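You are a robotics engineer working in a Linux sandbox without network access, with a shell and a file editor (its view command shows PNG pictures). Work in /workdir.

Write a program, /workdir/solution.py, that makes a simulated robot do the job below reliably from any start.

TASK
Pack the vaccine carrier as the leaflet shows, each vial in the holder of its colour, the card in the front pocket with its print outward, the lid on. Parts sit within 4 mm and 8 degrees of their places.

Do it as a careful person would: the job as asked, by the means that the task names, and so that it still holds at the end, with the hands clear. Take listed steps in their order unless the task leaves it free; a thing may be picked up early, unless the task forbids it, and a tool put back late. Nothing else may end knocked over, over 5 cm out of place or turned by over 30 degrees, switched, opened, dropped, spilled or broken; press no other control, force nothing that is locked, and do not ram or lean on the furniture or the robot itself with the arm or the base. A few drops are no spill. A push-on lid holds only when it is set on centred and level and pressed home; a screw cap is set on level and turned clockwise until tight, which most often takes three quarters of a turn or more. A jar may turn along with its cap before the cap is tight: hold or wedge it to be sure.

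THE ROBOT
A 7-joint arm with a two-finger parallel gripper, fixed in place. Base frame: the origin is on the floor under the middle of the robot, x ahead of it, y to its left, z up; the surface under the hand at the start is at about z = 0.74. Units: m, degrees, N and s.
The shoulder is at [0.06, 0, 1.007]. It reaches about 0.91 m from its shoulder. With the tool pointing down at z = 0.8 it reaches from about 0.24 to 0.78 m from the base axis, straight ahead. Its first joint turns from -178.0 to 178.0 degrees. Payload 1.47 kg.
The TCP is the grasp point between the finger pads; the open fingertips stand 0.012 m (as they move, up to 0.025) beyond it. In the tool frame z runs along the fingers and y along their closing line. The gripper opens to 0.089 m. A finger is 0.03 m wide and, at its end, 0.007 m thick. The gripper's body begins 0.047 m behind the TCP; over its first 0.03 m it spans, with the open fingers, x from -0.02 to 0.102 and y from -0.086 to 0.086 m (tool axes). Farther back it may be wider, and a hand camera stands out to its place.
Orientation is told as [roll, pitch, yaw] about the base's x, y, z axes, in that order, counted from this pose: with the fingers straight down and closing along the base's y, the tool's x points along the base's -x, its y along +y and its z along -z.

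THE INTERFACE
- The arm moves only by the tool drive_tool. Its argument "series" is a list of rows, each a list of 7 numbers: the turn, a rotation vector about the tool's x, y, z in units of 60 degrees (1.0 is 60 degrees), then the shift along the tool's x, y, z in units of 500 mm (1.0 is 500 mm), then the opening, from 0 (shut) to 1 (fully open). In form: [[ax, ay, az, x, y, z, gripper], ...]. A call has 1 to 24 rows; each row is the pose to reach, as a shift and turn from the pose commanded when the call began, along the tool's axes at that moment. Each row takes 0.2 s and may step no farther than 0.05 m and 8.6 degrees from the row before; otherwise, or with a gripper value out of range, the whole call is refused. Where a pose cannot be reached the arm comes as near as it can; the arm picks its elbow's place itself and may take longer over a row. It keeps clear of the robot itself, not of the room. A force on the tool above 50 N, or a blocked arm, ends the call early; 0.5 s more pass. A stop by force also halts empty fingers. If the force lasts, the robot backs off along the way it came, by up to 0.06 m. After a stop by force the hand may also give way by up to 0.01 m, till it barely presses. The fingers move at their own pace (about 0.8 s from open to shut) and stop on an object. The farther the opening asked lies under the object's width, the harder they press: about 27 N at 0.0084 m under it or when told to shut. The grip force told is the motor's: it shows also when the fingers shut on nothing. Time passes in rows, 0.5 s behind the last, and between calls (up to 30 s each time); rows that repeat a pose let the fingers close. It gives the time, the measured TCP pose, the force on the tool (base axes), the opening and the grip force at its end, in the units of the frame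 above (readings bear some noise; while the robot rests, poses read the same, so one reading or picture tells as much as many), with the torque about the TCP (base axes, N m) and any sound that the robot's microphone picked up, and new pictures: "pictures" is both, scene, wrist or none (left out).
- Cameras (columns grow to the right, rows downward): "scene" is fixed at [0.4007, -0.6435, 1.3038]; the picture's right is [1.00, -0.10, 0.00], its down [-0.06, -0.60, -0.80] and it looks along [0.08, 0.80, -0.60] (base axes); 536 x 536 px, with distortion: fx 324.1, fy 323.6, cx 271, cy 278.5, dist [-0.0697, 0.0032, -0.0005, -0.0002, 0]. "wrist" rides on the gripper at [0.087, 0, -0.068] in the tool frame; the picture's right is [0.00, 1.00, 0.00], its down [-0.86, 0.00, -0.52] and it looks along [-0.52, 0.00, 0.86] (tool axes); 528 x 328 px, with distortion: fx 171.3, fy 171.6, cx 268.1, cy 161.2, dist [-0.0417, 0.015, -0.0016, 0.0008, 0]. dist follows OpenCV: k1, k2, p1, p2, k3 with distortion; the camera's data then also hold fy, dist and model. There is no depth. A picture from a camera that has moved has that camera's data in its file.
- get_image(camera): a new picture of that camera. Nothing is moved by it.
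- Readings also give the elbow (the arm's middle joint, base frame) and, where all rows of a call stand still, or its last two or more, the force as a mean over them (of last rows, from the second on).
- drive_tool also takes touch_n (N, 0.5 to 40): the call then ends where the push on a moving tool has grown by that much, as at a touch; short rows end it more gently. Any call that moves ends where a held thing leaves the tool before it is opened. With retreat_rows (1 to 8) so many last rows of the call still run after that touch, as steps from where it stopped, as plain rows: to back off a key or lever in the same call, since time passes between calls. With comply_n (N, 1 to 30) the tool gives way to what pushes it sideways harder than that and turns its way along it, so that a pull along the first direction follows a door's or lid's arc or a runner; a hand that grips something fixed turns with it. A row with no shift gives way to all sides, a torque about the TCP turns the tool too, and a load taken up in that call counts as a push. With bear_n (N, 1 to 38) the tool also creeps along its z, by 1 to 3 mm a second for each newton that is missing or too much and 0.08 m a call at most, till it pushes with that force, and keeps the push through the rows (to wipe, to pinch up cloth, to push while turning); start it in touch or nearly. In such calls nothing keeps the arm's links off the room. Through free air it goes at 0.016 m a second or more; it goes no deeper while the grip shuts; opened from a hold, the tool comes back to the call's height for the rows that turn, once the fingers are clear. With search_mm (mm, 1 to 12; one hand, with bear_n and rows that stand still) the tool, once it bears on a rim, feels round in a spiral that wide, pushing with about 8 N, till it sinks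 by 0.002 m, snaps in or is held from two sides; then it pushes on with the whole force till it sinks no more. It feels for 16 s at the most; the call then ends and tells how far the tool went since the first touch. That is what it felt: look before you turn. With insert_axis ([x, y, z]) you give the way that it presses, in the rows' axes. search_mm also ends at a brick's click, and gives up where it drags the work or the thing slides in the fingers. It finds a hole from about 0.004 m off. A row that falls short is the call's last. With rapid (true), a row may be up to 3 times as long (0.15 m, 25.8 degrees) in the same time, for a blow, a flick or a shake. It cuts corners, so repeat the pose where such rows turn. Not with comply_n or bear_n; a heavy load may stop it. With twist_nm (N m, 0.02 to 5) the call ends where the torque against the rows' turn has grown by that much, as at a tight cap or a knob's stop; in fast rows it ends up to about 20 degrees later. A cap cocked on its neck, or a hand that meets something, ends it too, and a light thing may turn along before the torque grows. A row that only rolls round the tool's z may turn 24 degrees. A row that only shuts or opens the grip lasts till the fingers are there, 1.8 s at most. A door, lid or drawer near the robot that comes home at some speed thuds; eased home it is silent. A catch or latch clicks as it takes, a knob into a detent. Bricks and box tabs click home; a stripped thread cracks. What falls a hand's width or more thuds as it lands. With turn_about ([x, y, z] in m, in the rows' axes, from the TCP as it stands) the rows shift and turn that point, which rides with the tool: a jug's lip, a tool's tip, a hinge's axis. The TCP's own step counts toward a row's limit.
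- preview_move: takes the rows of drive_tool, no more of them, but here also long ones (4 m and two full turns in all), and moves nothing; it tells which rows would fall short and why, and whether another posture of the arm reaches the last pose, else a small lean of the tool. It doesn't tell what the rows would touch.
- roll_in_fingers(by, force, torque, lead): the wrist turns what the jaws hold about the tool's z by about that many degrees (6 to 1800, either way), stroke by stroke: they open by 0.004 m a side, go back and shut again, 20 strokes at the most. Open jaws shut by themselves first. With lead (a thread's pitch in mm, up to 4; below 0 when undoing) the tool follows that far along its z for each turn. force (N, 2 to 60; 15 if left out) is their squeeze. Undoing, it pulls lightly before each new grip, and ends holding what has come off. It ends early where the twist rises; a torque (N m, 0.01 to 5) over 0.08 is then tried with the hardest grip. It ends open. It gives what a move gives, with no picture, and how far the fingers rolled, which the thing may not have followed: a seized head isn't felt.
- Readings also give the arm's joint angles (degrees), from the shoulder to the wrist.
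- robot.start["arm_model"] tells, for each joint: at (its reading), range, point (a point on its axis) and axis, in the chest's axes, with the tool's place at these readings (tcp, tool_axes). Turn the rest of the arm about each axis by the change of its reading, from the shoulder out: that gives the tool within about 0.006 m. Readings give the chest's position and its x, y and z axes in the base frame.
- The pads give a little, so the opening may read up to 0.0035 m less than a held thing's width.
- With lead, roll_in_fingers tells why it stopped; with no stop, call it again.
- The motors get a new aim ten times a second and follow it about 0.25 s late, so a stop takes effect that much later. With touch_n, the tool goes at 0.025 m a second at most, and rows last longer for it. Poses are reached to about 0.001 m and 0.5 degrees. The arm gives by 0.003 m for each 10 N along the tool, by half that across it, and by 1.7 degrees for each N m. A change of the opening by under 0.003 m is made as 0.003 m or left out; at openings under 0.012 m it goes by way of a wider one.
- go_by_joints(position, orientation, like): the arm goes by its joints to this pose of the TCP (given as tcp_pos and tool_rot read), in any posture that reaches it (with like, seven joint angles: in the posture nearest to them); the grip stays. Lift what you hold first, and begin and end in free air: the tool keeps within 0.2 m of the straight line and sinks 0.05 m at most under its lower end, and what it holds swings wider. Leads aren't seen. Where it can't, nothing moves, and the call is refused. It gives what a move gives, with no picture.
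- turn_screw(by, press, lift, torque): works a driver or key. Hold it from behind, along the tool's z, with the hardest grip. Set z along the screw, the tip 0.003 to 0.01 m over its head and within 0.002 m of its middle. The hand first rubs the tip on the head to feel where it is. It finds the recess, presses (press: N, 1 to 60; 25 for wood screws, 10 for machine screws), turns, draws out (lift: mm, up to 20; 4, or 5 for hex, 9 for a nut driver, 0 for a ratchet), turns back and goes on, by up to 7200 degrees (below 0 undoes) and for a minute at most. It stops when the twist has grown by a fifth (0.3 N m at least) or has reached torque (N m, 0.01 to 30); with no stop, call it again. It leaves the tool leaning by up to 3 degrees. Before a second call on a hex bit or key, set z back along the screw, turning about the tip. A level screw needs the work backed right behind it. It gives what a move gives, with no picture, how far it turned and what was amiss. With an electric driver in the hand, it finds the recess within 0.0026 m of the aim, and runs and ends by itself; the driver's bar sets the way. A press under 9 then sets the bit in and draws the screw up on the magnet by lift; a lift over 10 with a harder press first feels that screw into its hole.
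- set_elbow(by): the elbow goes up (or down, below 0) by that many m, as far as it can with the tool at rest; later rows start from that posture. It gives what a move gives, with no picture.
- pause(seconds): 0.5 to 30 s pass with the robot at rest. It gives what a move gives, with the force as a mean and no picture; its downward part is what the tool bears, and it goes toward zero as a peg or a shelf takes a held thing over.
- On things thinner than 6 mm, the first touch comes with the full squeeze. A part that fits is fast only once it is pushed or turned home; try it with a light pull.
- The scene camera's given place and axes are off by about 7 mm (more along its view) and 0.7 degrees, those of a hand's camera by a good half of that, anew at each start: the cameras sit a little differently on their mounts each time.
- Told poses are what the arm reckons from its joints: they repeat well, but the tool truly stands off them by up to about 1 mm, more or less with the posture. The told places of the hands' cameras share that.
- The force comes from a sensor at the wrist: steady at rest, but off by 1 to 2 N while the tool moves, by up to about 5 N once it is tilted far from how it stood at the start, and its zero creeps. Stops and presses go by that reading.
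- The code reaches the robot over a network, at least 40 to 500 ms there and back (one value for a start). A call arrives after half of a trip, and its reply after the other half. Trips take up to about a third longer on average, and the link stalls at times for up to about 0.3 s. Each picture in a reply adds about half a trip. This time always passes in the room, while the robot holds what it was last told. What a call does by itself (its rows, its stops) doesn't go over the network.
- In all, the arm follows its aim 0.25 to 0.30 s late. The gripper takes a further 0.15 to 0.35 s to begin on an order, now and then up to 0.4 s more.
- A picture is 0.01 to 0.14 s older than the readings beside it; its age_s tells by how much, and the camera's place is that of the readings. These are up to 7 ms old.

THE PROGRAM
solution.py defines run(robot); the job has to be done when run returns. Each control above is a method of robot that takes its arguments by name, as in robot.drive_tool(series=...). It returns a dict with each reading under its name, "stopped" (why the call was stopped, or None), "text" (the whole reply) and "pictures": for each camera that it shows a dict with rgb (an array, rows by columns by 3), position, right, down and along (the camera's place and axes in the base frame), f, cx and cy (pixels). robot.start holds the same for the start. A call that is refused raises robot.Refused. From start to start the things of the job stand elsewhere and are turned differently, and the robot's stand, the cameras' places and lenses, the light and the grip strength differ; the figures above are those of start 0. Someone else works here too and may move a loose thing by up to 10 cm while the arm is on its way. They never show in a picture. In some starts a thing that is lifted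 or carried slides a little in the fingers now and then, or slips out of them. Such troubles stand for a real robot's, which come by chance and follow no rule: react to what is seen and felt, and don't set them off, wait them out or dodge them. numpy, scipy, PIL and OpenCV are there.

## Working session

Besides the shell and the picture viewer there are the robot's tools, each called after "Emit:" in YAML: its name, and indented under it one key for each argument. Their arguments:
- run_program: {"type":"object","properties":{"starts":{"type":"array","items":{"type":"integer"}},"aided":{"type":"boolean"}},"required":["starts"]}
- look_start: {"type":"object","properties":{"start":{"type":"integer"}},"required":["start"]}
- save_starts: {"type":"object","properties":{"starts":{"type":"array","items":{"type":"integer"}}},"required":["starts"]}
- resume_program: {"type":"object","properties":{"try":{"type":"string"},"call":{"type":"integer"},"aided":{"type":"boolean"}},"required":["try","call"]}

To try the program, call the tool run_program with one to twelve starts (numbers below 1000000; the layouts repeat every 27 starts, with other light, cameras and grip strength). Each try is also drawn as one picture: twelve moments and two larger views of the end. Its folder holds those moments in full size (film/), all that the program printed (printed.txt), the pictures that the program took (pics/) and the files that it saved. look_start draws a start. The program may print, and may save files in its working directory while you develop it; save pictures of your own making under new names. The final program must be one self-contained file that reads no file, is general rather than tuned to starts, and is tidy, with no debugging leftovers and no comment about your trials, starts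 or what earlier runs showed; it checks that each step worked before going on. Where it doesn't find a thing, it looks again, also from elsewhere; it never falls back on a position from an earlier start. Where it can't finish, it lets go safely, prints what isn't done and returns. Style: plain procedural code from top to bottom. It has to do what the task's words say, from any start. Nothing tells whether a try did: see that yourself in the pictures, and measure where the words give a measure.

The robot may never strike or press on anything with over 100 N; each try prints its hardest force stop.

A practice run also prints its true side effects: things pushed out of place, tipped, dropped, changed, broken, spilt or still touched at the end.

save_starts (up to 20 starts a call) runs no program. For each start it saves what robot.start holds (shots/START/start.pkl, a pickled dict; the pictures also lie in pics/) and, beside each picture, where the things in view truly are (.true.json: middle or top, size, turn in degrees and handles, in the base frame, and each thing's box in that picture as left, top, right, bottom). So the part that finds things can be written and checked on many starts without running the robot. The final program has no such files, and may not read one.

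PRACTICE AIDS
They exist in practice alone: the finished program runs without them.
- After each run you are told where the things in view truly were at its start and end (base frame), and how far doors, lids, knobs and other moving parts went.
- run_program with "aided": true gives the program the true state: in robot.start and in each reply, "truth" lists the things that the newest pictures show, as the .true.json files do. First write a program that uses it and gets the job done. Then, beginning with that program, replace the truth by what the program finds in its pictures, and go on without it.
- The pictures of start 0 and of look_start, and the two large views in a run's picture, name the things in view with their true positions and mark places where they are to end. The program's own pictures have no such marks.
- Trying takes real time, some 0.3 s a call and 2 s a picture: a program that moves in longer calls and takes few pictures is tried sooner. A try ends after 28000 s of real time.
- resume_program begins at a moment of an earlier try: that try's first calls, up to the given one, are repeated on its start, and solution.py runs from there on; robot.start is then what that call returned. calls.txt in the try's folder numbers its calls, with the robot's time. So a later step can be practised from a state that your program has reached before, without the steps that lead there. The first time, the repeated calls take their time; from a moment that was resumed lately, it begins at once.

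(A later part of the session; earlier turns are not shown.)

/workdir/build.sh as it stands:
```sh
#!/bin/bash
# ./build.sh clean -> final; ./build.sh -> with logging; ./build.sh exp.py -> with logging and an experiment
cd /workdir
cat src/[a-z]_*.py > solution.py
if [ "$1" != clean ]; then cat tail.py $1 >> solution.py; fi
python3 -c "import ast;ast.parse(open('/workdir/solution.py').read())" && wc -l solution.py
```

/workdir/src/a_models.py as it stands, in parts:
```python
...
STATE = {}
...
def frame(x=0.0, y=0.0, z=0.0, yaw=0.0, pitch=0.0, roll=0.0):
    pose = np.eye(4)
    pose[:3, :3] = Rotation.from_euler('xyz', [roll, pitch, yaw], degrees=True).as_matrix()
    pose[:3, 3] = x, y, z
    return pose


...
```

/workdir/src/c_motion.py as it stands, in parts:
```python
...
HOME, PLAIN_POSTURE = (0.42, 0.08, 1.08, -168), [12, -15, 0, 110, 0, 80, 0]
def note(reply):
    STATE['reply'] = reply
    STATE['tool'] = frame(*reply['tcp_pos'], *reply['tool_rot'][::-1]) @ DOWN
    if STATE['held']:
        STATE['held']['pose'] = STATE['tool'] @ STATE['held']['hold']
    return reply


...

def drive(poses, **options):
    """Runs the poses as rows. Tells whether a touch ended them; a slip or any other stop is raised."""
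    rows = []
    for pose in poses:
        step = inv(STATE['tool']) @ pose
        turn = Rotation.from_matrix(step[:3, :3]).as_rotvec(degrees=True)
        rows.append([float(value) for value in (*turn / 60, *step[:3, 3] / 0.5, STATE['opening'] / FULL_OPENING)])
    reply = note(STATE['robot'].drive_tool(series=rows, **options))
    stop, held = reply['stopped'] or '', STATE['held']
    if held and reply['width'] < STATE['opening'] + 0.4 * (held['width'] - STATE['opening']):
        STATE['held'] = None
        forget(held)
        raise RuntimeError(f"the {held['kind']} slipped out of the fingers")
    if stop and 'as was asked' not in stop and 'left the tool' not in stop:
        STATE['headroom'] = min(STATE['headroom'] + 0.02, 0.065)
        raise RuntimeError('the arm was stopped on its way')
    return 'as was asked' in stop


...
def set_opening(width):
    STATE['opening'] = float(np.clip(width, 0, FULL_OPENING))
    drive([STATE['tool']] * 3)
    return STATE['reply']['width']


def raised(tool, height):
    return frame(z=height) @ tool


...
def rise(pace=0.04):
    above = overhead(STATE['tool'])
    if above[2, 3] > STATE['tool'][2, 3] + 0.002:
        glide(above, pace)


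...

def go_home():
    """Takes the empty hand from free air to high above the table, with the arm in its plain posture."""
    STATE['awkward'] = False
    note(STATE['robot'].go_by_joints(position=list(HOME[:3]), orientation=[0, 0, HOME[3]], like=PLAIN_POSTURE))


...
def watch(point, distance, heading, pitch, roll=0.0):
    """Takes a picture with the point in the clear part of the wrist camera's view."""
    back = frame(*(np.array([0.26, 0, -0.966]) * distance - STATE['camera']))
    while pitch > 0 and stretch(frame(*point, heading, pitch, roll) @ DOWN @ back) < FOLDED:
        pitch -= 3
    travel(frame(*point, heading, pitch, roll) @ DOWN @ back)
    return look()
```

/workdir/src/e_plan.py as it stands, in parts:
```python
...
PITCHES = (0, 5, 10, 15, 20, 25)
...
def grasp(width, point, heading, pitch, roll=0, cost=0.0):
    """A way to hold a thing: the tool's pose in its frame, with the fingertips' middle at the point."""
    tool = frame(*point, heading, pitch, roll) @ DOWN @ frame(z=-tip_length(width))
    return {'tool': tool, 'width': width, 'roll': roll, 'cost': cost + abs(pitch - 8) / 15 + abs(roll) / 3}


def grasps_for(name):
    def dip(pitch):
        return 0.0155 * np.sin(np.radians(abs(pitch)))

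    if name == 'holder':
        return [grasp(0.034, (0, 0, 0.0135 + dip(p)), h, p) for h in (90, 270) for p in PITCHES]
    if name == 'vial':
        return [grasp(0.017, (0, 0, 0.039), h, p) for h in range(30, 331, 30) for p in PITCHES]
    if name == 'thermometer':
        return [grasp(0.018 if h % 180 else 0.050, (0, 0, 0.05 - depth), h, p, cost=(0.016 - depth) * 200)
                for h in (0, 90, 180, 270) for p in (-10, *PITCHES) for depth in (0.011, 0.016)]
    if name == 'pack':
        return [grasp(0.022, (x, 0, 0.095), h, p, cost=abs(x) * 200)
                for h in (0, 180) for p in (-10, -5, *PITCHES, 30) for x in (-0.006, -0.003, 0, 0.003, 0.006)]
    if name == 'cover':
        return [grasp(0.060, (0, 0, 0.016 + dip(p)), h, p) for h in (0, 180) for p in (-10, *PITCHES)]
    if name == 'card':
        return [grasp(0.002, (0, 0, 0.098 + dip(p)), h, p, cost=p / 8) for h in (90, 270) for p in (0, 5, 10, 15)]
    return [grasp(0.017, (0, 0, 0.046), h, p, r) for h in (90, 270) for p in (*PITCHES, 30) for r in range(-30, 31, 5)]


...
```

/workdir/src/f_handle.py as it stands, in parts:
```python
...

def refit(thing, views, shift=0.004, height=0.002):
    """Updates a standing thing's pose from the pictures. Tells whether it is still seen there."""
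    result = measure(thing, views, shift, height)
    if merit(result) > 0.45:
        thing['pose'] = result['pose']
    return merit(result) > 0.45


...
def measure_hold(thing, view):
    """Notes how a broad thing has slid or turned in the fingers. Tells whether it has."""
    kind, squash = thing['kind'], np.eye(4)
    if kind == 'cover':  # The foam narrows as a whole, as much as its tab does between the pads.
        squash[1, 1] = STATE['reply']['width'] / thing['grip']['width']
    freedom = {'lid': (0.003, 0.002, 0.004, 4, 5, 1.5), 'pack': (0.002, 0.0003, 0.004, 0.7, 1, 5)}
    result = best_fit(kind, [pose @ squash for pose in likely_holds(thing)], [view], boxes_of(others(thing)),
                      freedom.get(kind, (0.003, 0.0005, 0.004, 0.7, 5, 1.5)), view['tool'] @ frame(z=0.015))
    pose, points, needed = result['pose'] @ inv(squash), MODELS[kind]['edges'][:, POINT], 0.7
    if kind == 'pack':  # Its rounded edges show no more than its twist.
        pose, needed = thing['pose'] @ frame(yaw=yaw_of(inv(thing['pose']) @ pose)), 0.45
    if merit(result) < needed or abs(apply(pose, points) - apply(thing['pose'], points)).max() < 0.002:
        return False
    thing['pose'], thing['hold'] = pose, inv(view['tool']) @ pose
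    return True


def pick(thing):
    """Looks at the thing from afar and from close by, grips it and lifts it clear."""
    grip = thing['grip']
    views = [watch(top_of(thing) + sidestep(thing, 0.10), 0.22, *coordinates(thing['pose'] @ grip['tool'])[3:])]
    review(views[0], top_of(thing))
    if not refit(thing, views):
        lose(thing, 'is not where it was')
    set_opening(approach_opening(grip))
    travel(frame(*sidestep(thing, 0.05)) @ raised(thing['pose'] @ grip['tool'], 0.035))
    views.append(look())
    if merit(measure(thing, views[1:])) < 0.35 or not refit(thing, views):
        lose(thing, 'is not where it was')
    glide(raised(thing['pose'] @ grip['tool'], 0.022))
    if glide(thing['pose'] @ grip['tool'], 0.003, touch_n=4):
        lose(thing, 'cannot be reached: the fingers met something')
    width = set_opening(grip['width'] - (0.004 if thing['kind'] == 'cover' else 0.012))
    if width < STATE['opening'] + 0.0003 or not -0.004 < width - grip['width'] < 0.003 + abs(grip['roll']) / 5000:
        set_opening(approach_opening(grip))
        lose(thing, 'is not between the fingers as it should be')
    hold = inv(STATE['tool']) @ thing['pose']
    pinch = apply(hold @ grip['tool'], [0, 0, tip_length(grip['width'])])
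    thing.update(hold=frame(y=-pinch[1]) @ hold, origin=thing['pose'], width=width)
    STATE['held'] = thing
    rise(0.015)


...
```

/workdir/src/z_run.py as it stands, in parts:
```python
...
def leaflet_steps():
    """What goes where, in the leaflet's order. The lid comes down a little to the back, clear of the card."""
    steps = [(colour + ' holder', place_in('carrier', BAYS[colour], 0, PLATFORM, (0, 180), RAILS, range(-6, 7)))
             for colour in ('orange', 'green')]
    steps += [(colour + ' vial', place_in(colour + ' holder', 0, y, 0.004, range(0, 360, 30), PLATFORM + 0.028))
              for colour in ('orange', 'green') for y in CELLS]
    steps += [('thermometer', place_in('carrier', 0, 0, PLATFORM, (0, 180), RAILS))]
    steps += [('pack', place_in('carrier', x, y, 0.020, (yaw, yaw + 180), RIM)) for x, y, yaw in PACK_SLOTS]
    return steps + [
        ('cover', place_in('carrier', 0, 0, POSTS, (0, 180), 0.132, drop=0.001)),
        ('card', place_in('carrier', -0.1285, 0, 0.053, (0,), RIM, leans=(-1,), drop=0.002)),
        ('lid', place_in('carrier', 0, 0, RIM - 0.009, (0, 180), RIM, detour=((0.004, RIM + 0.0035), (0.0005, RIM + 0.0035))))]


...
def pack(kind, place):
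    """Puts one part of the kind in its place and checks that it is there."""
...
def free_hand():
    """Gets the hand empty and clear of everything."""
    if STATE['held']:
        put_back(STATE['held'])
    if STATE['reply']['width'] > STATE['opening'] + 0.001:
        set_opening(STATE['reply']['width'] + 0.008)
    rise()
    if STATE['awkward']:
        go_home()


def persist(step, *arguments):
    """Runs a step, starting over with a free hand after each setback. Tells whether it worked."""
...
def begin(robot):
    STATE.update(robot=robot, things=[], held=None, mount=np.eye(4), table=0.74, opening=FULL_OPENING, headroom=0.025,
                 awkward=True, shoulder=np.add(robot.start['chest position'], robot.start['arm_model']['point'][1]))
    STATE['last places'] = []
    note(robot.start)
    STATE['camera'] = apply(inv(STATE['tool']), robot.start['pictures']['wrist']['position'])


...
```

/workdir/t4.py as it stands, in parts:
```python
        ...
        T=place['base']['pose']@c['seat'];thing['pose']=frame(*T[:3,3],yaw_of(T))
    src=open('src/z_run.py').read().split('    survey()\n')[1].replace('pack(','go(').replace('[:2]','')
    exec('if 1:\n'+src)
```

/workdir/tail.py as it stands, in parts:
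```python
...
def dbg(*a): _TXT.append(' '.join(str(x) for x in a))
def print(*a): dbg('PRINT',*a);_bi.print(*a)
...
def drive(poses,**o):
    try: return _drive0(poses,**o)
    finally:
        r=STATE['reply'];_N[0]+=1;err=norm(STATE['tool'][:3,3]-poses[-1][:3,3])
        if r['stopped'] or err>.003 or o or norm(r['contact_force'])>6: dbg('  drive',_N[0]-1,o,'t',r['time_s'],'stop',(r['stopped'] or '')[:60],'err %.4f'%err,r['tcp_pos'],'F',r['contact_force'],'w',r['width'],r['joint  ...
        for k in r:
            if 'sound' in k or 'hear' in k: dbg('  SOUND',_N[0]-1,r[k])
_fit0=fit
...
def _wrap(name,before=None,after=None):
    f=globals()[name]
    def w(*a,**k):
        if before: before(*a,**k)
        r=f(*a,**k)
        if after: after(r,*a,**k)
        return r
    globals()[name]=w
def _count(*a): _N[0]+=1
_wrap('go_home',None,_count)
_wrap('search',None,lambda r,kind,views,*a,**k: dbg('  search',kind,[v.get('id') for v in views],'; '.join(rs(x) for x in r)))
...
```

```bash
cd /workdir && cp -r src src_bak_018 && python3 - <<'E'
import re
def sub(f,a,b):
    s=open(f).read();assert s.count(a)==1,(f,a,s.count(a));open(f,'w').write(s.replace(a,b))
f='src/c_motion.py'
sub(f,'''def drive(poses, **options):
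''','''def slack(thing):
    """Tells whether the fingers have closed past the thing. Foam gives way to them and shows by the grip force alone."""
    width, wanted = STATE['reply']['width'], thing['grip']['width']
    if thing['kind'] == 'cover':
        return width < wanted and STATE['reply']['gripper_force'] < 0.6
    return width < STATE['opening'] + 0.4 * (wanted - STATE['opening'])


def drive(poses, **options):
''')
sub(f,'''    if held and reply['width'] < STATE['opening'] + 0.4 * (held['width'] - STATE['opening']):
''','''    if held and slack(held) and note(STATE['robot'].pause(seconds=0.5)) and slack(held):
''')
sub(f,'''def go_home():
    """Takes the empty hand from free air to high above the table, with the arm in its plain posture."""
    STATE['awkward'] = False
    note(STATE['robot'].go_by_joints(position=list(HOME[:3]), orientation=[0, 0, HOME[3]], like=PLAIN_POSTURE))
''','''def unwind():
    """Brings an arm that has worked itself into an awkward posture back to its plain one, high above the table."""
    if STATE['awkward'] or abs(STATE['reply']['joint angles'][2]) > 80:
        rise()
        lift = np.clip(HOME[2] - STATE['tool'][2, 3], 0, 0.08)
        drive([raised(STATE['tool'], lift * row / 4) for row in range(1, 5)])
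        STATE['awkward'] = False
        note(STATE['robot'].go_by_joints(position=list(HOME[:3]), orientation=[0, 0, HOME[3]], like=PLAIN_POSTURE))
''')
sub(f,'''    back = frame(*(np.array([0.26''','''    if not STATE['held']:
        unwind()
    back = frame(*(np.array([0.26''')
f='src/e_plan.py'
sub(f,'''        return [grasp(0.060, (0, 0, 0.016 + dip(p)), h, p) for h in (0, 180) for p in (-10, *PITCHES)]
''','''        return [grasp(0.018 if h % 180 else 0.060, (0, 0, 0.016 + dip(p)), h, p, cost=3 * bool(h % 180))
                for h in (0, 90, 180, 270) for p in (-10, *PITCHES)]
''')
f='src/f_handle.py'
sub(f,'''def refit(thing''','''FOAM_SQUEEZE = 0.07  # The cover narrows as a whole, as its tab does; squeezed harder, it passes between its posts.


def refit(thing''')
sub(f,'''    if kind == 'cover':  # The foam narrows as a whole, as much as its tab does between the pads.
        squash[1, 1] = STATE['reply']['width'] / thing['grip']['width']
''','''    if kind == 'cover':
        squash -= FOAM_SQUEEZE * np.diag(thing['grip']['tool'][:, 1] ** 2)
''')
sub(f,'''    width = set_opening(grip['width'] - (0.004 if thing['kind'] == 'cover' else 0.012))
    if width < STATE['opening'] + 0.0003 or not -0.004 < width - grip['width'] < 0.003 + abs(grip['roll']) / 5000:
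''','''    squeeze = FOAM_SQUEEZE * grip['width'] if thing['kind'] == 'cover' else 0.012
    width = set_opening(grip['width'] - squeeze)
    if slack(thing) or not -0.006 < width - grip['width'] < 0.003 + abs(grip['roll']) / 5000:
''')
sub(f,''', origin=thing['pose'], width=width)''',''', origin=thing['pose'])''')
f='src/z_run.py'
sub(f,'''    rise()
    if STATE['awkward']:
        go_home()
''','''    rise()
''')
sub(f,"0.132, drop=0.001","0.132, drop=0.0005")
sub('tail.py',"_wrap('go_home',None,_count)","_wrap('unwind',lambda: dbg('UNWIND') if STATE['awkward'] or abs(STATE['reply']['joint angles'][2])>80 else None)")
sub('tail.py',"        for k in r:\n","        if STATE['held'] and STATE['held']['kind']=='cover': dbg('  foam w',r['width'],'gf',r['gripper_force'])\n        for k in r:\n")
E
cat > exp4.py <<'E'
def named(kind): return next(t for t in STATE['things'] if t['kind']==kind)
def experiment(robot):
    global grasps_for
    begin(robot);persist(find_carrier);persist(survey)
    kind,place=leaflet_steps()[-3];g0=grasps_for
    for w in .060,.018,.060,.018:
        grasps_for=lambda n:[g for g in g0(n) if g['width']==w]
        try:
            free_hand();dbg('TRY',w);pack(kind,place);print('ok',w)
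        except RuntimeError as e: print('failed',w,e)
        for t in STATE['things']:
            if t['kind']=='cover': t['packed']=False
E
./build.sh exp4.py
```

```text
1253 solution.py
```

Emit:
run_program:
  starts: [9,10,4,6]
  aided: true

```text
start 9: the program ran to its end; ended at 160 s after 82 calls; force stops 0; side effects: none; picture: runs/019_start9/film.png
truly, at the start (base frame, m): vaccine carrier middle [0.678, 0.049, 0.814], turned -87.0 degrees; coolant pack middle [0.572, -0.185, 0.799], turned -90.0 degrees; coolant pack middle [0.634, -0.185, 0.799], turned -90.0 degrees; coolant pack middle [0.696, -0.185, 0.799], turned -90.0 degrees; coolant pack middle [0.758, -0.185, 0.799], turned -90.0 degrees; green vial holder middle [0.584, 0.437, 0.758], turned -92.0 degrees; green-capped vial middle [0.531, 0.491, 0.767], turned -122.0 degrees; green-capped vial middle [0.527, 0.38, 0.767], turned -97.0 degrees; green-capped vial middle [0.526, 0.343, 0.767], turned -72.0 degrees; green-capped vial middle [0.523, 0.269, 0.767], turned -47.0 degrees; orange vial holder middle [0.579, 0.281, 0.758], turned -92.0 degrees; orange-capped vial middle [0.53, 0.454, 0.767], turned -122.0 degrees; orange-capped vial middle [0.529, 0.417, 0.767], turned -97.0 degrees; orange-capped vial middle [0.525, 0.306, 0.767], turned -72.0 degrees; orange-capped vial middle [0.522, 0.232, 0.767], turned -47.0 degrees; carrier thermometer middle [0.613, -0.305, 0.769], turned -90.0 degrees
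truly, at the end (base frame, m): vaccine carrier middle [0.678, 0.049, 0.814], turned -87.0 degrees; coolant pack middle [0.572, -0.185, 0.799], turned -90.0 degrees; coolant pack middle [0.634, -0.185, 0.799], turned -90.0 degrees; coolant pack middle [0.696, -0.185, 0.799], turned -90.0 degrees; coolant pack middle [0.758, -0.185, 0.799], turned -90.0 degrees; green vial holder middle [0.584, 0.437, 0.758], turned -92.0 degrees; green-capped vial middle [0.531, 0.491, 0.767], turned -122.0 degrees; green-capped vial middle [0.527, 0.38, 0.767], turned -97.0 degrees; green-capped vial middle [0.526, 0.343, 0.767], turned -72.0 degrees; green-capped vial middle [0.523, 0.269, 0.767], turned -47.0 degrees; orange vial holder middle [0.579, 0.281, 0.758], turned -92.0 degrees; orange-capped vial middle [0.53, 0.454, 0.767], turned -122.0 degrees; orange-capped vial middle [0.529, 0.417, 0.767], turned -97.0 degrees; orange-capped vial middle [0.525, 0.306, 0.767], turned -72.0 degrees; orange-capped vial middle [0.522, 0.232, 0.767], turned -47.0 degrees; carrier thermometer middle [0.613, -0.305, 0.769], turned -90.0 degrees
ok 0.06
ok 0.018
failed 0.06 the cover is not between the fingers as it should be
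ok 0.018
END cpu 7 time 159.3 calls 82 pics 22

start 10: the program ran to its end; ended at 276 s after 123 calls; force stops 0; side effects: none; picture: runs/019_start10/film.png
truly, at the start (base frame, m): vaccine carrier middle [0.644, 0.189, 0.814], turned -90.0 degrees; coolant pack middle [0.522, -0.035, 0.799], turned -90.0 degrees; coolant pack middle [0.584, -0.035, 0.799], turned -90.0 degrees; coolant pack middle [0.646, -0.035, 0.799], turned -90.0 degrees; coolant pack middle [0.708, -0.035, 0.799], turned -90.0 degrees; green vial holder middle [0.542, 0.571, 0.758], turned -90.0 degrees; green-capped vial middle [0.487, 0.623, 0.767], turned -120.0 degrees; green-capped vial middle [0.487, 0.512, 0.767], turned -95.0 degrees; green-capped vial middle [0.486, 0.475, 0.767], turned -70.0 degrees; green-capped vial middle [0.486, 0.401, 0.767], turned -45.0 degrees; orange vial holder middle [0.541, 0.415, 0.758], turned -90.0 degrees; orange-capped vial middle [0.487, 0.586, 0.767], turned -120.0 degrees; orange-capped vial middle [0.487, 0.549, 0.767], turned -95.0 degrees; orange-capped vial middle [0.486, 0.438, 0.767], turned -70.0 degrees; orange-capped vial middle [0.485, 0.364, 0.767], turned -45.0 degrees; carrier thermometer middle [0.511, -0.135, 0.769], turned 170.0 degrees
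truly, at the end (base frame, m): vaccine carrier middle [0.643, 0.189, 0.814], turned -91.0 degrees; coolant pack middle [0.522, -0.035, 0.799], turned -90.0 degrees; coolant pack middle [0.584, -0.035, 0.799], turned -90.0 degrees; coolant pack middle [0.646, -0.035, 0.799], turned -90.0 degrees; green vial holder middle [0.542, 0.571, 0.758], turned -90.0 degrees; green-capped vial middle [0.487, 0.623, 0.767], turned -120.0 degrees; green-capped vial middle [0.487, 0.512, 0.767], turned -95.0 degrees; green-capped vial middle [0.486, 0.475, 0.767], turned -70.0 degrees; green-capped vial middle [0.486, 0.401, 0.767], turned -45.0 degrees; orange vial holder middle [0.541, 0.415, 0.758], turned -90.0 degrees; orange-capped vial middle [0.487, 0.586, 0.767], turned -120.0 degrees; orange-capped vial middle [0.487, 0.549, 0.767], turned -95.0 degrees; orange-capped vial middle [0.486, 0.438, 0.767], turned -70.0 degrees; orange-capped vial middle [0.485, 0.364, 0.767], turned -45.0 degrees; carrier thermometer middle [0.511, -0.135, 0.769], turned 170.0 degrees; foam cover middle [0.64, 0.2, 0.812], turned -30.0 degrees
ok 0.06
failed 0.018 the cover slipped out of the fingers
failed 0.06 no cover is to be seen
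failed 0.018 no cover is to be seen
END cpu 18 time 276.2 calls 120 pics 43

start 4: the program ran to its end; ended at 208 s after 113 calls; force stops 0; side effects: none; picture: runs/019_start4/film.png
truly, at the start (base frame, m): vaccine carrier middle [0.572, 0.148, 0.814], turned -88.0 degrees; coolant pack middle [0.422, -0.085, 0.799], turned -90.0 degrees; coolant pack middle [0.484, -0.085, 0.799], turned -90.0 degrees; coolant pack middle [0.546, -0.085, 0.799], turned -90.0 degrees; coolant pack middle [0.608, -0.085, 0.799], turned -90.0 degrees; green vial holder middle [0.432, 0.538, 0.758], turned -90.0 degrees; green-capped vial middle [0.377, 0.59, 0.767], turned -120.0 degrees; green-capped vial middle [0.377, 0.479, 0.767], turned -95.0 degrees; green-capped vial middle [0.377, 0.442, 0.767], turned -70.0 degrees; green-capped vial middle [0.377, 0.368, 0.767], turned -45.0 degrees; orange vial holder middle [0.432, 0.382, 0.758], turned -90.0 degrees; orange-capped vial middle [0.377, 0.553, 0.767], turned -120.0 degrees; orange-capped vial middle [0.377, 0.516, 0.767], turned -95.0 degrees; orange-capped vial middle [0.377, 0.405, 0.767], turned -70.0 degrees; orange-capped vial middle [0.377, 0.331, 0.767], turned -45.0 degrees; carrier thermometer middle [0.463, -0.205, 0.769], turned -90.0 degrees
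truly, at the end (base frame, m): vaccine carrier middle [0.572, 0.148, 0.814], turned -88.0 degrees; coolant pack middle [0.422, -0.085, 0.799], turned -90.0 degrees; coolant pack middle [0.484, -0.085, 0.799], turned -90.0 degrees; coolant pack middle [0.546, -0.085, 0.799], turned -90.0 degrees; coolant pack middle [0.608, -0.085, 0.799], turned -90.0 degrees; green vial holder middle [0.432, 0.538, 0.758], turned -90.0 degrees; green-capped vial middle [0.377, 0.442, 0.767], turned -70.0 degrees; green-capped vial middle [0.377, 0.368, 0.767], turned -45.0 degrees; orange vial holder middle [0.432, 0.382, 0.758], turned -90.0 degrees; orange-capped vial middle [0.377, 0.405, 0.767], turned -70.0 degrees; orange-capped vial middle [0.377, 0.331, 0.767], turned -45.0 degrees; carrier thermometer middle [0.463, -0.205, 0.769], turned -90.0 degrees; foam cover middle [0.576, 0.147, 0.856], turned -89.0 degrees; record card middle [0.415, -0.265, 0.799], turned -90.0 degrees; carrier lid middle [0.615, 0.427, 0.773], turned -177.0 degrees; coolant tray middle [0.515, -0.165, 0.757], turned -90.0 degrees
ok 0.06
ok 0.018
ok 0.06
ok 0.018
END cpu 8 time 207.4 calls 113 pics 26

start 6: the program ran to its end; ended at 176 s after 86 calls; force stops 0; side effects: none; picture: runs/019_start6/film.png
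truly, at the start (base frame, m): vaccine carrier middle [0.607, 0.241, 0.814], turned -91.0 degrees; coolant pack middle [0.472, 0.015, 0.799], turned -90.0 degrees; coolant pack middle [0.534, 0.015, 0.799], turned -90.0 degrees; coolant pack middle [0.596, 0.015, 0.799], turned -90.0 degrees; coolant pack middle [0.658, 0.015, 0.799], turned -90.0 degrees; green vial holder middle [0.482, 0.638, 0.758], turned -90.0 degrees; green-capped vial middle [0.427, 0.69, 0.767], turned -120.0 degrees; green-capped vial middle [0.427, 0.579, 0.767], turned -95.0 degrees; green-capped vial middle [0.427, 0.542, 0.767], turned -70.0 degrees; green-capped vial middle [0.427, 0.468, 0.767], turned -45.0 degrees; orange vial holder middle [0.482, 0.482, 0.758], turned -90.0 degrees; orange-capped vial middle [0.427, 0.653, 0.767], turned -120.0 degrees; orange-capped vial middle [0.427, 0.616, 0.767], turned -95.0 degrees; orange-capped vial middle [0.427, 0.505, 0.767], turned -70.0 degrees; orange-capped vial middle [0.427, 0.431, 0.767], turned -45.0 degrees; carrier thermometer middle [0.524, -0.107, 0.769], turned 77.0 degrees
truly, at the end (base frame, m): vaccine carrier middle [0.607, 0.241, 0.814], turned -91.0 degrees; coolant pack middle [0.472, 0.015, 0.799], turned -90.0 degrees; coolant pack middle [0.534, 0.015, 0.799], turned -90.0 degrees; coolant pack middle [0.596, 0.015, 0.799], turned -90.0 degrees; coolant pack middle [0.658, 0.015, 0.799], turned -90.0 degrees; green vial holder middle [0.482, 0.638, 0.758], turned -90.0 degrees; green-capped vial middle [0.427, 0.69, 0.767], turned -120.0 degrees; green-capped vial middle [0.427, 0.579, 0.767], turned -95.0 degrees; green-capped vial middle [0.427, 0.542, 0.767], turned -70.0 degrees; green-capped vial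 middle [0.427, 0.468, 0.767], turned -45.0 degrees; orange vial holder middle [0.482, 0.482, 0.758], turned -90.0 degrees; orange-capped vial middle [0.427, 0.653, 0.767], turned -120.0 degrees; orange-capped vial middle [0.427, 0.616, 0.767], turned -95.0 degrees; orange-capped vial middle [0.427, 0.505, 0.767], turned -70.0 degrees; orange-capped vial middle [0.427, 0.431, 0.767], turned -45.0 degrees; carrier thermometer middle [0.524, -0.107, 0.769], turned 77.0 degrees
ok 0.06
failed 0.018 the cover slipped out of the fingers
ok 0.06
ok 0.018
END cpu 7 time 175.2 calls 85 pics 23
```

```bash
cd /workdir && for s in 9 10 6 4; do echo == $s; sed -n '/TRY/,$p' runs/019_start$s/dbg.txt | grep -v "LOOK\|search\|fit refit\|fit pick\|track_c" | cut -c1-190; done
```

```text
== 9
TRY 0.06
PLAN cover effort 0.5 [0.713, -0.346, 0.784, 179.939, 15.0, 0.0] [0.675, 0.048, 0.88, 182.677, 15.0, 0.0]
  drive 32 {'touch_n': 4} t 75.2 stop  err 0.0006 [0.7146, -0.3452, 0.7841] F [0.4, 0.4, -0.2] w 0.0728 
  drive 33 {} t 78.0 stop stopped in row 3: the held thing left the tool; the commande err 0.0005 [0.7144, -0.3451, 0.7836] F [0.0, 0.7, 0.4] w 0.0592 
  foam w 0.0552 gf 1.4
PICKED cover 0.0552 1.4 [0.4, 0.5, -0.8]
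  foam w 0.0552 gf 1.5
  foam w 0.0552 gf 1.3
  fit measure_hold cover [12] (0.6817 0.0481 0.9004 y2.5 t0.5) e0.71 c1.00 n59 d [0.4, -0.3, -1.2] [-0.2, 0.5, -0.2]
  foam w 0.0552 gf 1.4
  foam w 0.0552 gf 1.8
  foam w 0.0552 gf 0.8
  drive 41 {'touch_n': 3.5} t 94.7 stop  err 0.0011 [0.6764, 0.0486, 0.8885] F [0.8, 0.4, -0.5] w 0.0552 
  foam w 0.0552 gf 1.2
  drive 42 {'touch_n': 3.5} t 97.6 stop  err 0.0008 [0.6761, 0.0492, 0.8804] F [1.1, 0.3, 0.9] w 0.0552 
  foam w 0.0552 gf 1.4
LOWERED cover True (0, 0) depth 0.8 [1.1, 0.3, 0.9] (0.0001 0.0008 0.1008 y0.0 t0.4)
  fit seated cover [13] (0.6811 0.0493 0.8405 y2.0 t0.4) e0.94 c1.00 n68 d [0.4, 0.5, 0.2] [0.3, 0.1, -0.7]
SEATED cover True 
PRINT ok 0.06
TRY 0.018
PLAN cover effort 4.7 [0.681, 0.044, 0.884, 272.688, 10.0, 0.0] [0.681, 0.044, 0.884, 272.688, 10.0, 0.0]
  drive 54 {'touch_n': 4} t 116.6 stop  err 0.0004 [0.6817, 0.0454, 0.8838] F [-0.2, 0.0, -0.3] w 0.032 
  foam w 0.0168 gf 1.1
PICKED cover 0.0168 1.1 [-0.1, 0.2, -0.8]
  foam w 0.0168 gf 1.0
  foam w 0.0168 gf 0.8
  fit measure_hold cover [16] (0.6797 0.0489 0.9027 y2.5 t0.5) e0.85 c1.00 n48 d [-0.0, 0.2, 0.6] [-0.4, 0.2, -0.3]
  foam w 0.0168 gf 1.3
  foam w 0.0168 gf 1.2
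  foam w 0.0168 gf 1.1
  drive 63 {'touch_n': 3.5} t 131.2 stop  err 0.0009 [0.6814, 0.0447, 0.8909] F [-0.2, 0.2, -0.5] w 0.0168 
  foam w 0.0168 gf 1.1
  drive 64 {'touch_n': 3.5} t 133.7 stop  err 0.0008 [0.6816, 0.045, 0.8848] F [-0.1, 0.3, -0.4] w 0.0168 
  foam w 0.0168 gf 0.6
LOWERED cover True (0, 0) depth 1.1 [-0.1, 0.3, -0.4] (0.0005 0.0001 0.1011 y0.1 t0.0)
  fit seated cover [17] (0.6812 0.0493 0.8406 y2.3 t0.3) e0.90 c1.00 n72 d [-0.1, 0.5, 0.2] [-0.1, 0.3, -0.3]
SEATED cover True 
PRINT ok 0.018
TRY 0.06
PLAN cover effort 0.1 [0.678, 0.049, 0.88, 182.637, 10.0, 0.0] [0.678, 0.049, 0.88, 182.637, 10.0, 0.0]
  drive 76 {'touch_n': 4} t 153.1 stop  err 0.0004 [0.6769, 0.0488, 0.8799] F [0.4, 0.5, -0.6] w 0.0736 
  drive 77 {} t 155.5 stop stopped in row 3: the held thing left the tool; the commande err 0.0006 [0.6766, 0.0488, 0.8794] F [0.4, 0.6, -0.5] w 0.0648 
PRINT failed 0.06 the cover is not between the fingers as it should be
TRY 0.018
  fit seated cover [20] (0.6804 0.0485 0.8402 y2.2 t0.3) e1.00 c1.00 n72 d [-0.5, -0.1, -0.3] [0.3, -0.2, -0.4]
SEATED cover True 
  fit seated cover [21] (0.6804 0.0485 0.8401 y2.2 t0.3) e1.00 c1.00 n72 d [-0.6, -0.1, -0.3] [0.2, -0.2, -0.4]
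SEATED cover True 
PRINT ok 0.018
END cpu 7 time 159.3 calls 82 pics 22
== 10
TRY 0.06
PLAN cover effort 0.2 [0.667, -0.196, 0.782, 180.01, 10.0, 0.0] [0.644, 0.189, 0.879, 179.463, 10.0, 0.0]
  drive 32 {'touch_n': 4} t 76.2 stop  err 0.0010 [0.6669, -0.1945, 0.7838] F [0.0, -0.1, 0.1] w 0.0729 
  drive 33 {} t 79.3 stop stopped in row 3: the held thing left the tool; the commande err 0.0008 [0.6669, -0.1951, 0.7832] F [0.0, -0.1, -0.1] w 0.0559 
  foam w 0.0559 gf 1.0
PICKED cover 0.0559 1.0 [0.1, -0.1, -0.2]
  foam w 0.0559 gf 1.1
  foam w 0.0559 gf 1.0
  fit measure_hold cover [12] (0.6473 0.1885 0.9010 y-0.3 t1.0) e0.69 c1.00 n59 d [0.2, -0.1, -0.5] [-0.2, 1.0, -0.1]
  foam w 0.0559 gf 0.7
  foam w 0.0559 gf 1.5
  foam w 0.0559 gf 0.8
  drive 41 {'touch_n': 3.5} t 96.2 stop  err 0.0008 [0.6443, 0.1886, 0.8862] F [0.2, -0.1, 0.1] w 0.0559 
  foam w 0.0559 gf 0.8
  drive 42 {'touch_n': 3.5} t 98.7 stop  err 0.0002 [0.6442, 0.1889, 0.8792] F [0.1, -0.1, 0.2] w 0.0559 
  foam w 0.0559 gf 1.0
LOWERED cover True (0, 0) depth 0.4 [0.1, -0.1, 0.2] (-0.0000 -0.0003 0.1004 y-0.2 t0.1)
  fit seated cover [13] (0.6482 0.1888 0.8407 y-0.8 t0.2) e1.00 c1.00 n70 d [0.6, -0.2, 0.4] [0.2, -0.1, -0.3]
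SEATED cover True 
PRINT ok 0.06
TRY 0.018
PLAN cover effort 4.2 [0.648, 0.185, 0.884, 269.462, 10.0, 0.0] [0.648, 0.185, 0.884, 269.462, 10.0, 0.0]
  drive 54 {'touch_n': 4} t 117.9 stop  err 0.0004 [0.648, 0.1843, 0.8835] F [0.3, -0.1, 0.2] w 0.032 
  drive 55 {} t 120.5 stop stopped in row 3: the held thing left the tool; the commande err 0.0001 [0.648, 0.1844, 0.8836] F [0.2, -0.2, 0.2] w 0.0205 
PRINT failed 0.018 the cover slipped out of the fingers
TRY 0.06
  fit seated cover [16] (0.6476 0.1890 0.8399 y-0.3 t1.1) e0.33 c1.00 n69 d [0.4, -0.0, -0.4] [1.0, -0.5, 0.4]
  fit seated cover [16, 17] (0.6477 0.1892 0.8403 y0.6 t2.2) e0.27 c0.86 n150 d [0.9, 0.3, -0.1] [1.8, -1.2, 1.4]
  fit seated cover [16, 17, 18] (0.6481 0.1894 0.8392 y-0.6 t1.3) e0.25 c0.94 n230 d [0.6, 0.5, -1.1] [1.2, 0.6, 0.2]
SEATED cover False 
UNWIND
PRINT failed 0.06 no cover is to be seen
TRY 0.018
UNWIND
PRINT failed 0.018 no cover is to be seen
END cpu 18 time 276.2 calls 120 pics 43
== 6
TRY 0.06
PLAN cover effort 0.2 [0.616, -0.145, 0.784, 179.836, 10.0, 0.0] [0.607, 0.241, 0.879, 178.461, 10.0, 0.0]
  drive 32 {'touch_n': 4} t 80.7 stop  err 0.0006 [0.6171, -0.1462, 0.7833] F [0.0, 0.4, 0.1] w 0.073 
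  drive 33 {} t 83.8 stop stopped in row 3: the held thing left the tool; the commande err 0.0001 [0.617, -0.1462, 0.7834] F [-0.3, 0.2, 0.1] w 0.0585 
  foam w 0.0547 gf 1.2
PICKED cover 0.0547 1.2 [-0.3, 0.6, -0.5]
  foam w 0.0547 gf 0.8
  foam w 0.0547 gf 1.9
  fit measure_hold cover [12] (0.6116 0.2402 0.9001 y-1.7 t0.9) e0.90 c1.00 n58 d [0.1, 0.6, -1.7] [0.2, 0.9, -0.1]
  foam w 0.0547 gf 1.2
  foam w 0.0547 gf 1.1
  foam w 0.0547 gf 1.1
  fit measure_hold cover [13] (0.6112 0.2413 0.9013 y-1.0 t1.0) e0.85 c1.00 n59 d [-0.3, -0.2, 0.2] [-0.7, -0.1, 0.1]
  foam w 0.0547 gf 1.8
  foam w 0.0547 gf 1.3
  foam w 0.0547 gf 1.5
  drive 45 {'touch_n': 3.5} t 106.6 stop  err 0.0002 [0.6073, 0.2402, 0.8893] F [0.0, 0.3, -0.4] w 0.0547 
  foam w 0.0547 gf 0.7
  drive 46 {'touch_n': 3.5} t 109.4 stop  err 0.0005 [0.6072, 0.2404, 0.8821] F [-0.1, 0.3, -0.2] w 0.0547 
  foam w 0.0547 gf 1.0
LOWERED cover True (0, 0) depth 1.0 [-0.1, 0.3, -0.2] (-0.0001 0.0000 0.1010 y-0.1 t0.2)
  fit seated cover [14] (0.6109 0.2404 0.8404 y-1.7 t0.4) e0.99 c1.00 n70 d [-0.2, -0.0, -0.1] [-0.2, -0.3, -0.2]
SEATED cover True 
PRINT ok 0.06
TRY 0.018
PLAN cover effort 4.0 [0.611, 0.236, 0.884, 268.509, 10.0, 0.0] [0.611, 0.236, 0.884, 268.509, 10.0, 0.0]
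  drive 58 {'touch_n': 4} t 130.7 stop  err 0.0007 [0.6104, 0.2361, 0.883] F [-0.1, 0.5, -0.1] w 0.0315 
PRINT failed 0.018 the cover slipped out of the fingers
TRY 0.06
  fit seated cover [17] (0.6093 0.2396 0.8406 y-2.5 t0.2) e0.91 c1.00 n70 d [-1.6, -0.8, 0.2] [-0.2, -0.1, -1.0]
SEATED cover True 
  fit seated cover [18] (0.6093 0.2396 0.8406 y-2.6 t0.2) e0.93 c1.00 n70 d [-1.6, -0.8, 0.2] [-0.2, -0.1, -1.0]
SEATED cover True 
PRINT ok 0.06
TRY 0.018
PLAN cover effort 4.0 [0.611, 0.236, 0.884, 268.475, 10.0, 0.0] [0.611, 0.236, 0.884, 268.475, 10.0, 0.0]
  drive 70 {'touch_n': 4} t 151.0 stop  err 0.0006 [0.6095, 0.2353, 0.8836] F [-0.2, 0.0, -0.2] w 0.0312 
  foam w 0.0167 gf 0.8
PICKED cover 0.0167 0.8 [-0.2, -0.1, -0.4]
  foam w 0.0167 gf 1.2
  foam w 0.0167 gf 1.2
  fit measure_hold cover [21] (0.6099 0.2406 0.9031 y-1.5 t0.2) e0.96 c1.00 n48 d [-0.4, 0.8, 0.7] [-0.1, -0.1, 0.2]
  foam w 0.0167 gf 1.1
  foam w 0.0167 gf 1.2
  foam w 0.0167 gf 0.7
  drive 79 {'touch_n': 3.5} t 167.2 stop  err 0.0009 [0.6115, 0.2371, 0.8921] F [0.2, 0.2, -0.3] w 0.0167 
  foam w 0.0167 gf 1.6
  drive 80 {'touch_n': 3.5} t 170.2 stop  err 0.0006 [0.6104, 0.237, 0.8843] F [0.2, 0.2, -0.6] w 0.0167 
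  foam w 0.0167 gf 0.9
LOWERED cover True (0, 0) depth 0.7 [0.2, 0.2, -0.6] (-0.0004 0.0003 0.1007 y-0.2 t0.1)
  fit seated cover [22] (0.6102 0.2412 0.8402 y-1.5 t0.1) e0.88 c1.00 n72 d [-0.9, 0.7, -0.1] [-0.1, 0.1, 0.0]
SEATED cover True 
PRINT ok 0.018
END cpu 7 time 175.2 calls 85 pics 23
== 4
TRY 0.06
PLAN cover effort 0.2 [0.566, -0.244, 0.783, 179.9, 10.0, 0.0] [0.571, 0.148, 0.879, 181.663, 10.0, 0.0]
  drive 32 {'touch_n': 4} t 75.0 stop  err 0.0007 [0.5664, -0.2443, 0.7834] F [-0.2, -0.1, -0.1] w 0.0729 
  foam w 0.0557 gf 1.2
PICKED cover 0.0557 1.2 [0.1, -0.4, -0.4]
  foam w 0.0557 gf 1.7
  foam w 0.0557 gf 1.3
  fit measure_hold cover [12] (0.5745 0.1484 0.9013 y1.7 t0.6) e0.85 c0.88 n59 d [-0.1, 0.3, -0.8] [0.1, 0.2, 0.1]
  foam w 0.0557 gf 1.1
  foam w 0.0557 gf 0.6
  foam w 0.0557 gf 1.3
  drive 41 {'touch_n': 3.5} t 93.2 stop  err 0.0001 [0.5716, 0.1481, 0.8878] F [-0.4, -0.7, -0.4] w 0.0557 
  foam w 0.0557 gf 0.9
  drive 42 {'touch_n': 3.5} t 95.8 stop  err 0.0003 [0.572, 0.1483, 0.8802] F [0.0, -0.6, 0.3] w 0.0557 
  foam w 0.0557 gf 1.2
LOWERED cover True (0, 0) depth 0.4 [0.0, -0.6, 0.3] (0.0004 0.0003 0.1004 y-0.2 t0.3)
  fit seated cover [13] (0.5750 0.1485 0.8400 y2.0 t0.4) e0.99 c1.00 n70 d [0.2, 0.5, -0.1] [-0.1, -0.4, 0.3]
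SEATED cover True 
PRINT ok 0.06
TRY 0.018
PLAN cover effort 4.3 [0.575, 0.144, 0.883, 271.69, 10.0, 0.0] [0.575, 0.144, 0.883, 271.69, 10.0, 0.0]
  drive 54 {'touch_n': 4} t 114.4 stop  err 0.0006 [0.5759, 0.1437, 0.8831] F [-0.7, 0.0, -0.4] w 0.0313 
  foam w 0.0168 gf 1.1
PICKED cover 0.0168 1.1 [-0.2, 0.0, -0.6]
  foam w 0.0168 gf 0.7
  foam w 0.0168 gf 0.7
  TRUTH cover foam cover tool-frame diff [-0.2, 0.4, -0.7] tilt 0 w 0.0168
  fit measure_hold cover [16] (0.5746 0.1487 0.9029 y0.7 t0.2) e0.96 c1.00 n49 d [0.0, 0.4, 1.1] [0.1, -0.1, -0.8]
  foam w 0.0168 gf 1.0
  foam w 0.0168 gf 1.1
  foam w 0.0168 gf 1.3
  drive 63 {'touch_n': 3.5} t 128.8 stop  err 0.0004 [0.5748, 0.1431, 0.8909] F [-0.7, -0.1, -0.3] w 0.0168 
  foam w 0.0168 gf 0.9
  drive 64 {'touch_n': 3.5} t 131.5 stop  err 0.0003 [0.575, 0.1432, 0.8833] F [-0.4, -0.2, -0.1] w 0.0168 
  foam w 0.0168 gf 1.0
LOWERED cover True (0, 0) depth 0.3 [-0.4, -0.2, -0.1] (-0.0002 0.0000 0.1003 y-0.2 t0.1)
  fit seated cover [17] (0.5746 0.1476 0.8400 y0.7 t0.2) e0.93 c1.00 n72 d [-0.3, -0.3, -0.1] [-0.2, 0.0, -1.0]
SEATED cover True true-wanted [1.1, 0.0, 0.4] tilt 0
PRINT ok 0.018
TRY 0.06
PLAN cover effort 0.2 [0.571, 0.148, 0.879, 181.715, 10.0, 0.0] [0.571, 0.148, 0.879, 181.715, 10.0, 0.0]
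  drive 76 {'touch_n': 4} t 150.2 stop  err 0.0004 [0.5714, 0.148, 0.8796] F [0.0, -0.1, 0.0] w 0.0729 
  foam w 0.0557 gf 1.9
PICKED cover 0.0557 1.9 [-0.1, -0.3, -0.4]
  foam w 0.0557 gf 1.1
  foam w 0.0557 gf 1.2
  fit measure_hold cover [20] (0.5743 0.1481 0.9002 y1.9 t0.4) e0.86 c1.00 n59 d [-0.3, 0.4, -1.2] [0.2, 0.3, -0.2]
  foam w 0.0557 gf 1.1
  foam w 0.0557 gf 1.6
  foam w 0.0557 gf 1.6
  drive 85 {'touch_n': 3.5} t 164.8 stop  err 0.0005 [0.5719, 0.1478, 0.8876] F [-0.2, -0.3, -0.1] w 0.0557 
  foam w 0.0557 gf 1.7
  drive 86 {'touch_n': 3.5} t 167.5 stop  err 0.0008 [0.5715, 0.1478, 0.8808] F [-0.5, -1.0, -0.1] w 0.0557 
  foam w 0.0557 gf 1.1
LOWERED cover True (0, 0) depth 1.1 [-0.5, -1.0, -0.1] (0.0001 -0.0004 0.1011 y0.4 t0.4)
  fit seated cover [21] (0.5750 0.1482 0.8396 y1.9 t0.5) e1.00 c1.00 n70 d [0.3, -0.0, -0.4] [0.2, -0.5, 0.3]
SEATED cover True 
PRINT ok 0.06
TRY 0.018
PLAN cover effort 4.3 [0.575, 0.144, 0.883, 271.657, 10.0, 0.0] [0.575, 0.144, 0.883, 271.657, 10.0, 0.0]
  drive 98 {'touch_n': 4} t 186.0 stop  err 0.0004 [0.5757, 0.144, 0.8838] F [-0.7, -0.1, -0.1] w 0.0315 
  foam w 0.0168 gf 1.1
PICKED cover 0.0168 1.1 [-0.6, 0.0, -0.4]
  foam w 0.0168 gf 1.1
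  foam w 0.0168 gf 1.1
  TRUTH cover foam cover tool-frame diff [-0.1, 0.6, -0.2] tilt 0 w 0.0168
  fit measure_hold cover [24] (0.5741 0.1494 0.9039 y1.3 t0.2) e0.91 c1.00 n47 d [-0.3, 0.4, 1.5] [0.2, -0.0, -0.6]
  foam w 0.0168 gf 0.7
  foam w 0.0168 gf 1.1
  foam w 0.0168 gf 0.8
  drive 107 {'touch_n': 3.5} t 200.4 stop  err 0.0007 [0.5759, 0.1436, 0.8917] F [-0.7, 0.3, -0.6] w 0.0168 
  foam w 0.0168 gf 0.9
  drive 108 {'touch_n': 3.5} t 203.1 stop  err 0.0006 [0.5758, 0.1437, 0.884] F [-0.7, -0.1, -0.3] w 0.0168 
  foam w 0.0168 gf 1.7
LOWERED cover True (0, 0) depth 0.4 [-0.7, -0.1, -0.3] (0.0007 -0.0001 0.1004 y-0.3 t0.1)
  fit seated cover [25] (0.5754 0.1480 0.8403 y1.5 t0.2) e0.93 c1.00 n72 d [0.2, -0.0, 0.3] [-0.2, 0.0, -0.2]
SEATED cover True true-wanted [0.8, -1.0, 0.4] tilt 0
PRINT ok 0.018
END cpu 8 time 207.4 calls 113 pics 26
```

```bash
cd /workdir && ls runs/019_start10 runs/019_start10/pics | head -40; sed -n '52,60p' runs/019_start10/calls.txt | cut -c1-400; echo; sed -n '57,63p' runs/019_start6/calls.txt | cut -c1-400;  sed -n '30,36p' runs/019_start6/calls.txt | cut -c1-400; cat vw.py
```

```text
runs/019_start10:
calls.txt
dbg.txt
film
film.png
log.pkl
pics
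printed.txt
solution.py

runs/019_start10/pics:
000_scene.json
000_scene.png
000_wrist.json
000_wrist.png
005_wrist.json
005_wrist.png
008_wrist.json
008_wrist.png
010_wrist.json
010_wrist.png
013_wrist.json
013_wrist.png
015_wrist.json
015_wrist.png
018_wrist.json
018_wrist.png
022_wrist.json
022_wrist.png
025_wrist.json
025_wrist.png
028_wrist.json
028_wrist.png
030_wrist.json
030_wrist.png
034_wrist.json
034_wrist.png
040_wrist.json
040_wrist.png
049_wrist.json
52 113.6 s drive_tool
53 113.8 s get_image
54 115.2 s drive_tool
55 117.9 s drive_tool
56 120.5 s drive_tool
57 123.2 s drive_tool
58 124.3 s pause
59 124.5 s get_image
60 130.2 s drive_tool

57 126.3 s get_image
58 127.8 s drive_tool
59 130.7 s drive_tool
60 132.4 s drive_tool
61 135.8 s drive_tool
62 137.1 s pause
63 137.3 s get_image
30 76.0 s drive_tool
31 76.3 s get_image
32 77.9 s drive_tool
33 80.7 s drive_tool
34 83.8 s drive_tool
35 88.0 s drive_tool
36 91.9 s drive_tool
from dev import *
# python3 vw.py run ids cols scale x0 y0 x1 y1 [o]  -> v/a.png ; o = overlay the state at that look
D,V=load(sys.argv[1]);ims=[];sc=float(sys.argv[4]);x0,y0,x1,y1=[int(int(a)*sc) for a in sys.argv[5:9]]
for i in map(int,sys.argv[2].split(',')):
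    im=canvas(V[i],sc)
    if len(sys.argv)>9:
        STATE.update(D['log'][i]['state'])
        for t in STATE['things']: overlay(im,V[i],t['kind'],t['pose'],boxes_of(others(t)),sc)
    im=im[y0:y1,x0:x1].copy();cv2.putText(im,str(i),(4,20),0,.7,(0,255,255),2);ims.append(im)
montage(ims,'v/a.png',int(sys.argv[3]))
```

View /workdir/runs/019_start10/film.png

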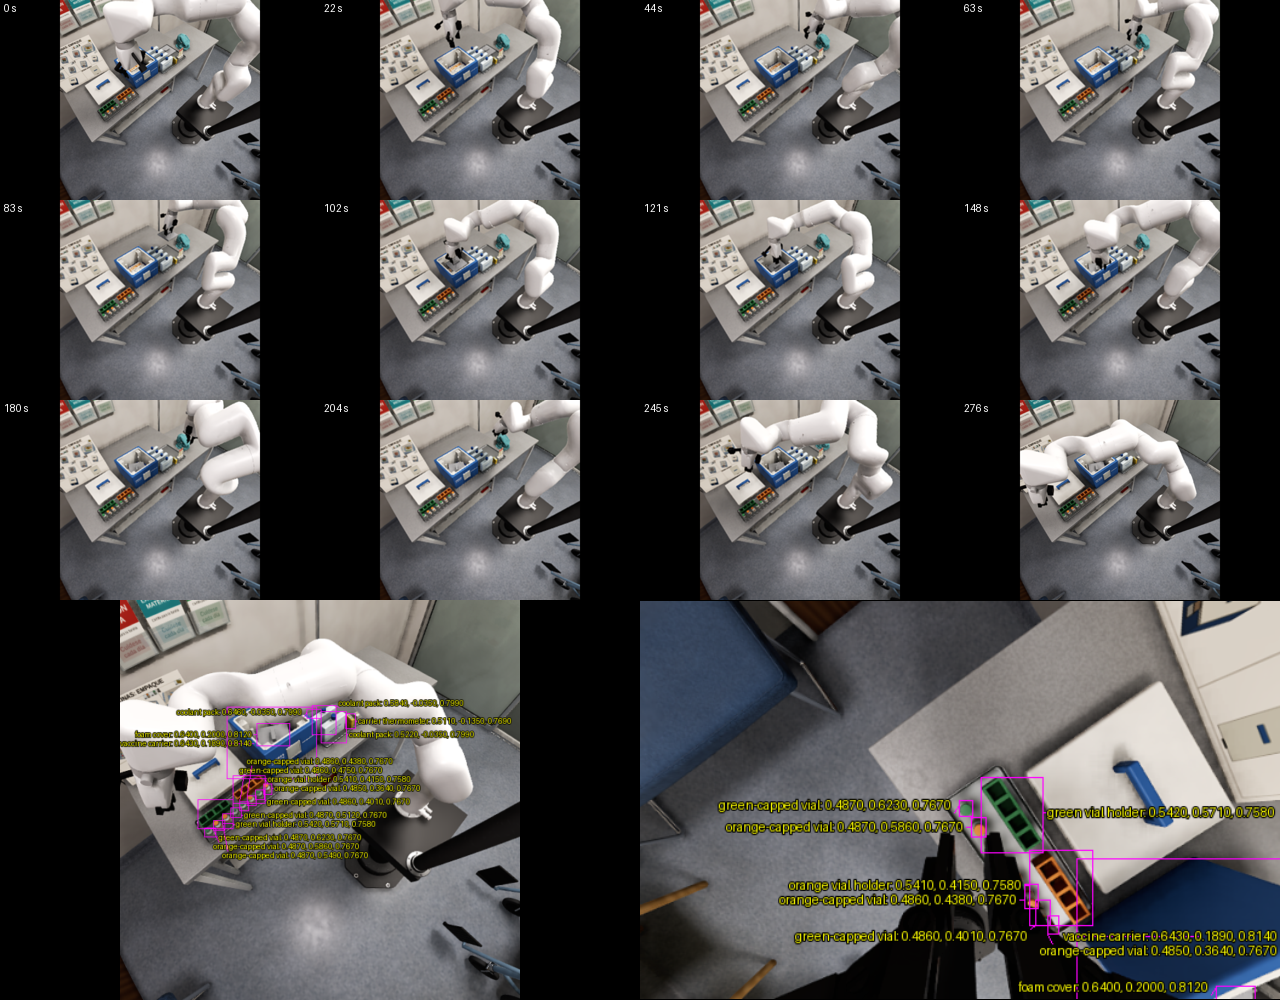

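```bash
cd /workdir && python3 vw.py runs/019_start10 13,14,15,16,17,18 3 1 0 0 528 328
```

```text
Traceback (most recent call last):
  File "/workdir/vw.py", line 3, in <module>
    D,V=load(sys.argv[1]);ims=[];sc=float(sys.argv[4]);x0,y0,x1,y1=[int(int(a)*sc) for a in sys.argv[5:9]]
        ~~~~^^^^^^^^^^^^^
  File "/workdir/dev.py", line 23, in load
    D=pickle.load(open(f'/workdir/runs/{run}/log.pkl','rb'))
                  ~~~~^^^^^^^^^^^^^^^^^^^^^^^^^^^^^^^^^^^^^
FileNotFoundError: [Errno 2] No such file or directory: '/workdir/runs/runs/019_start10/log.pkl'
```

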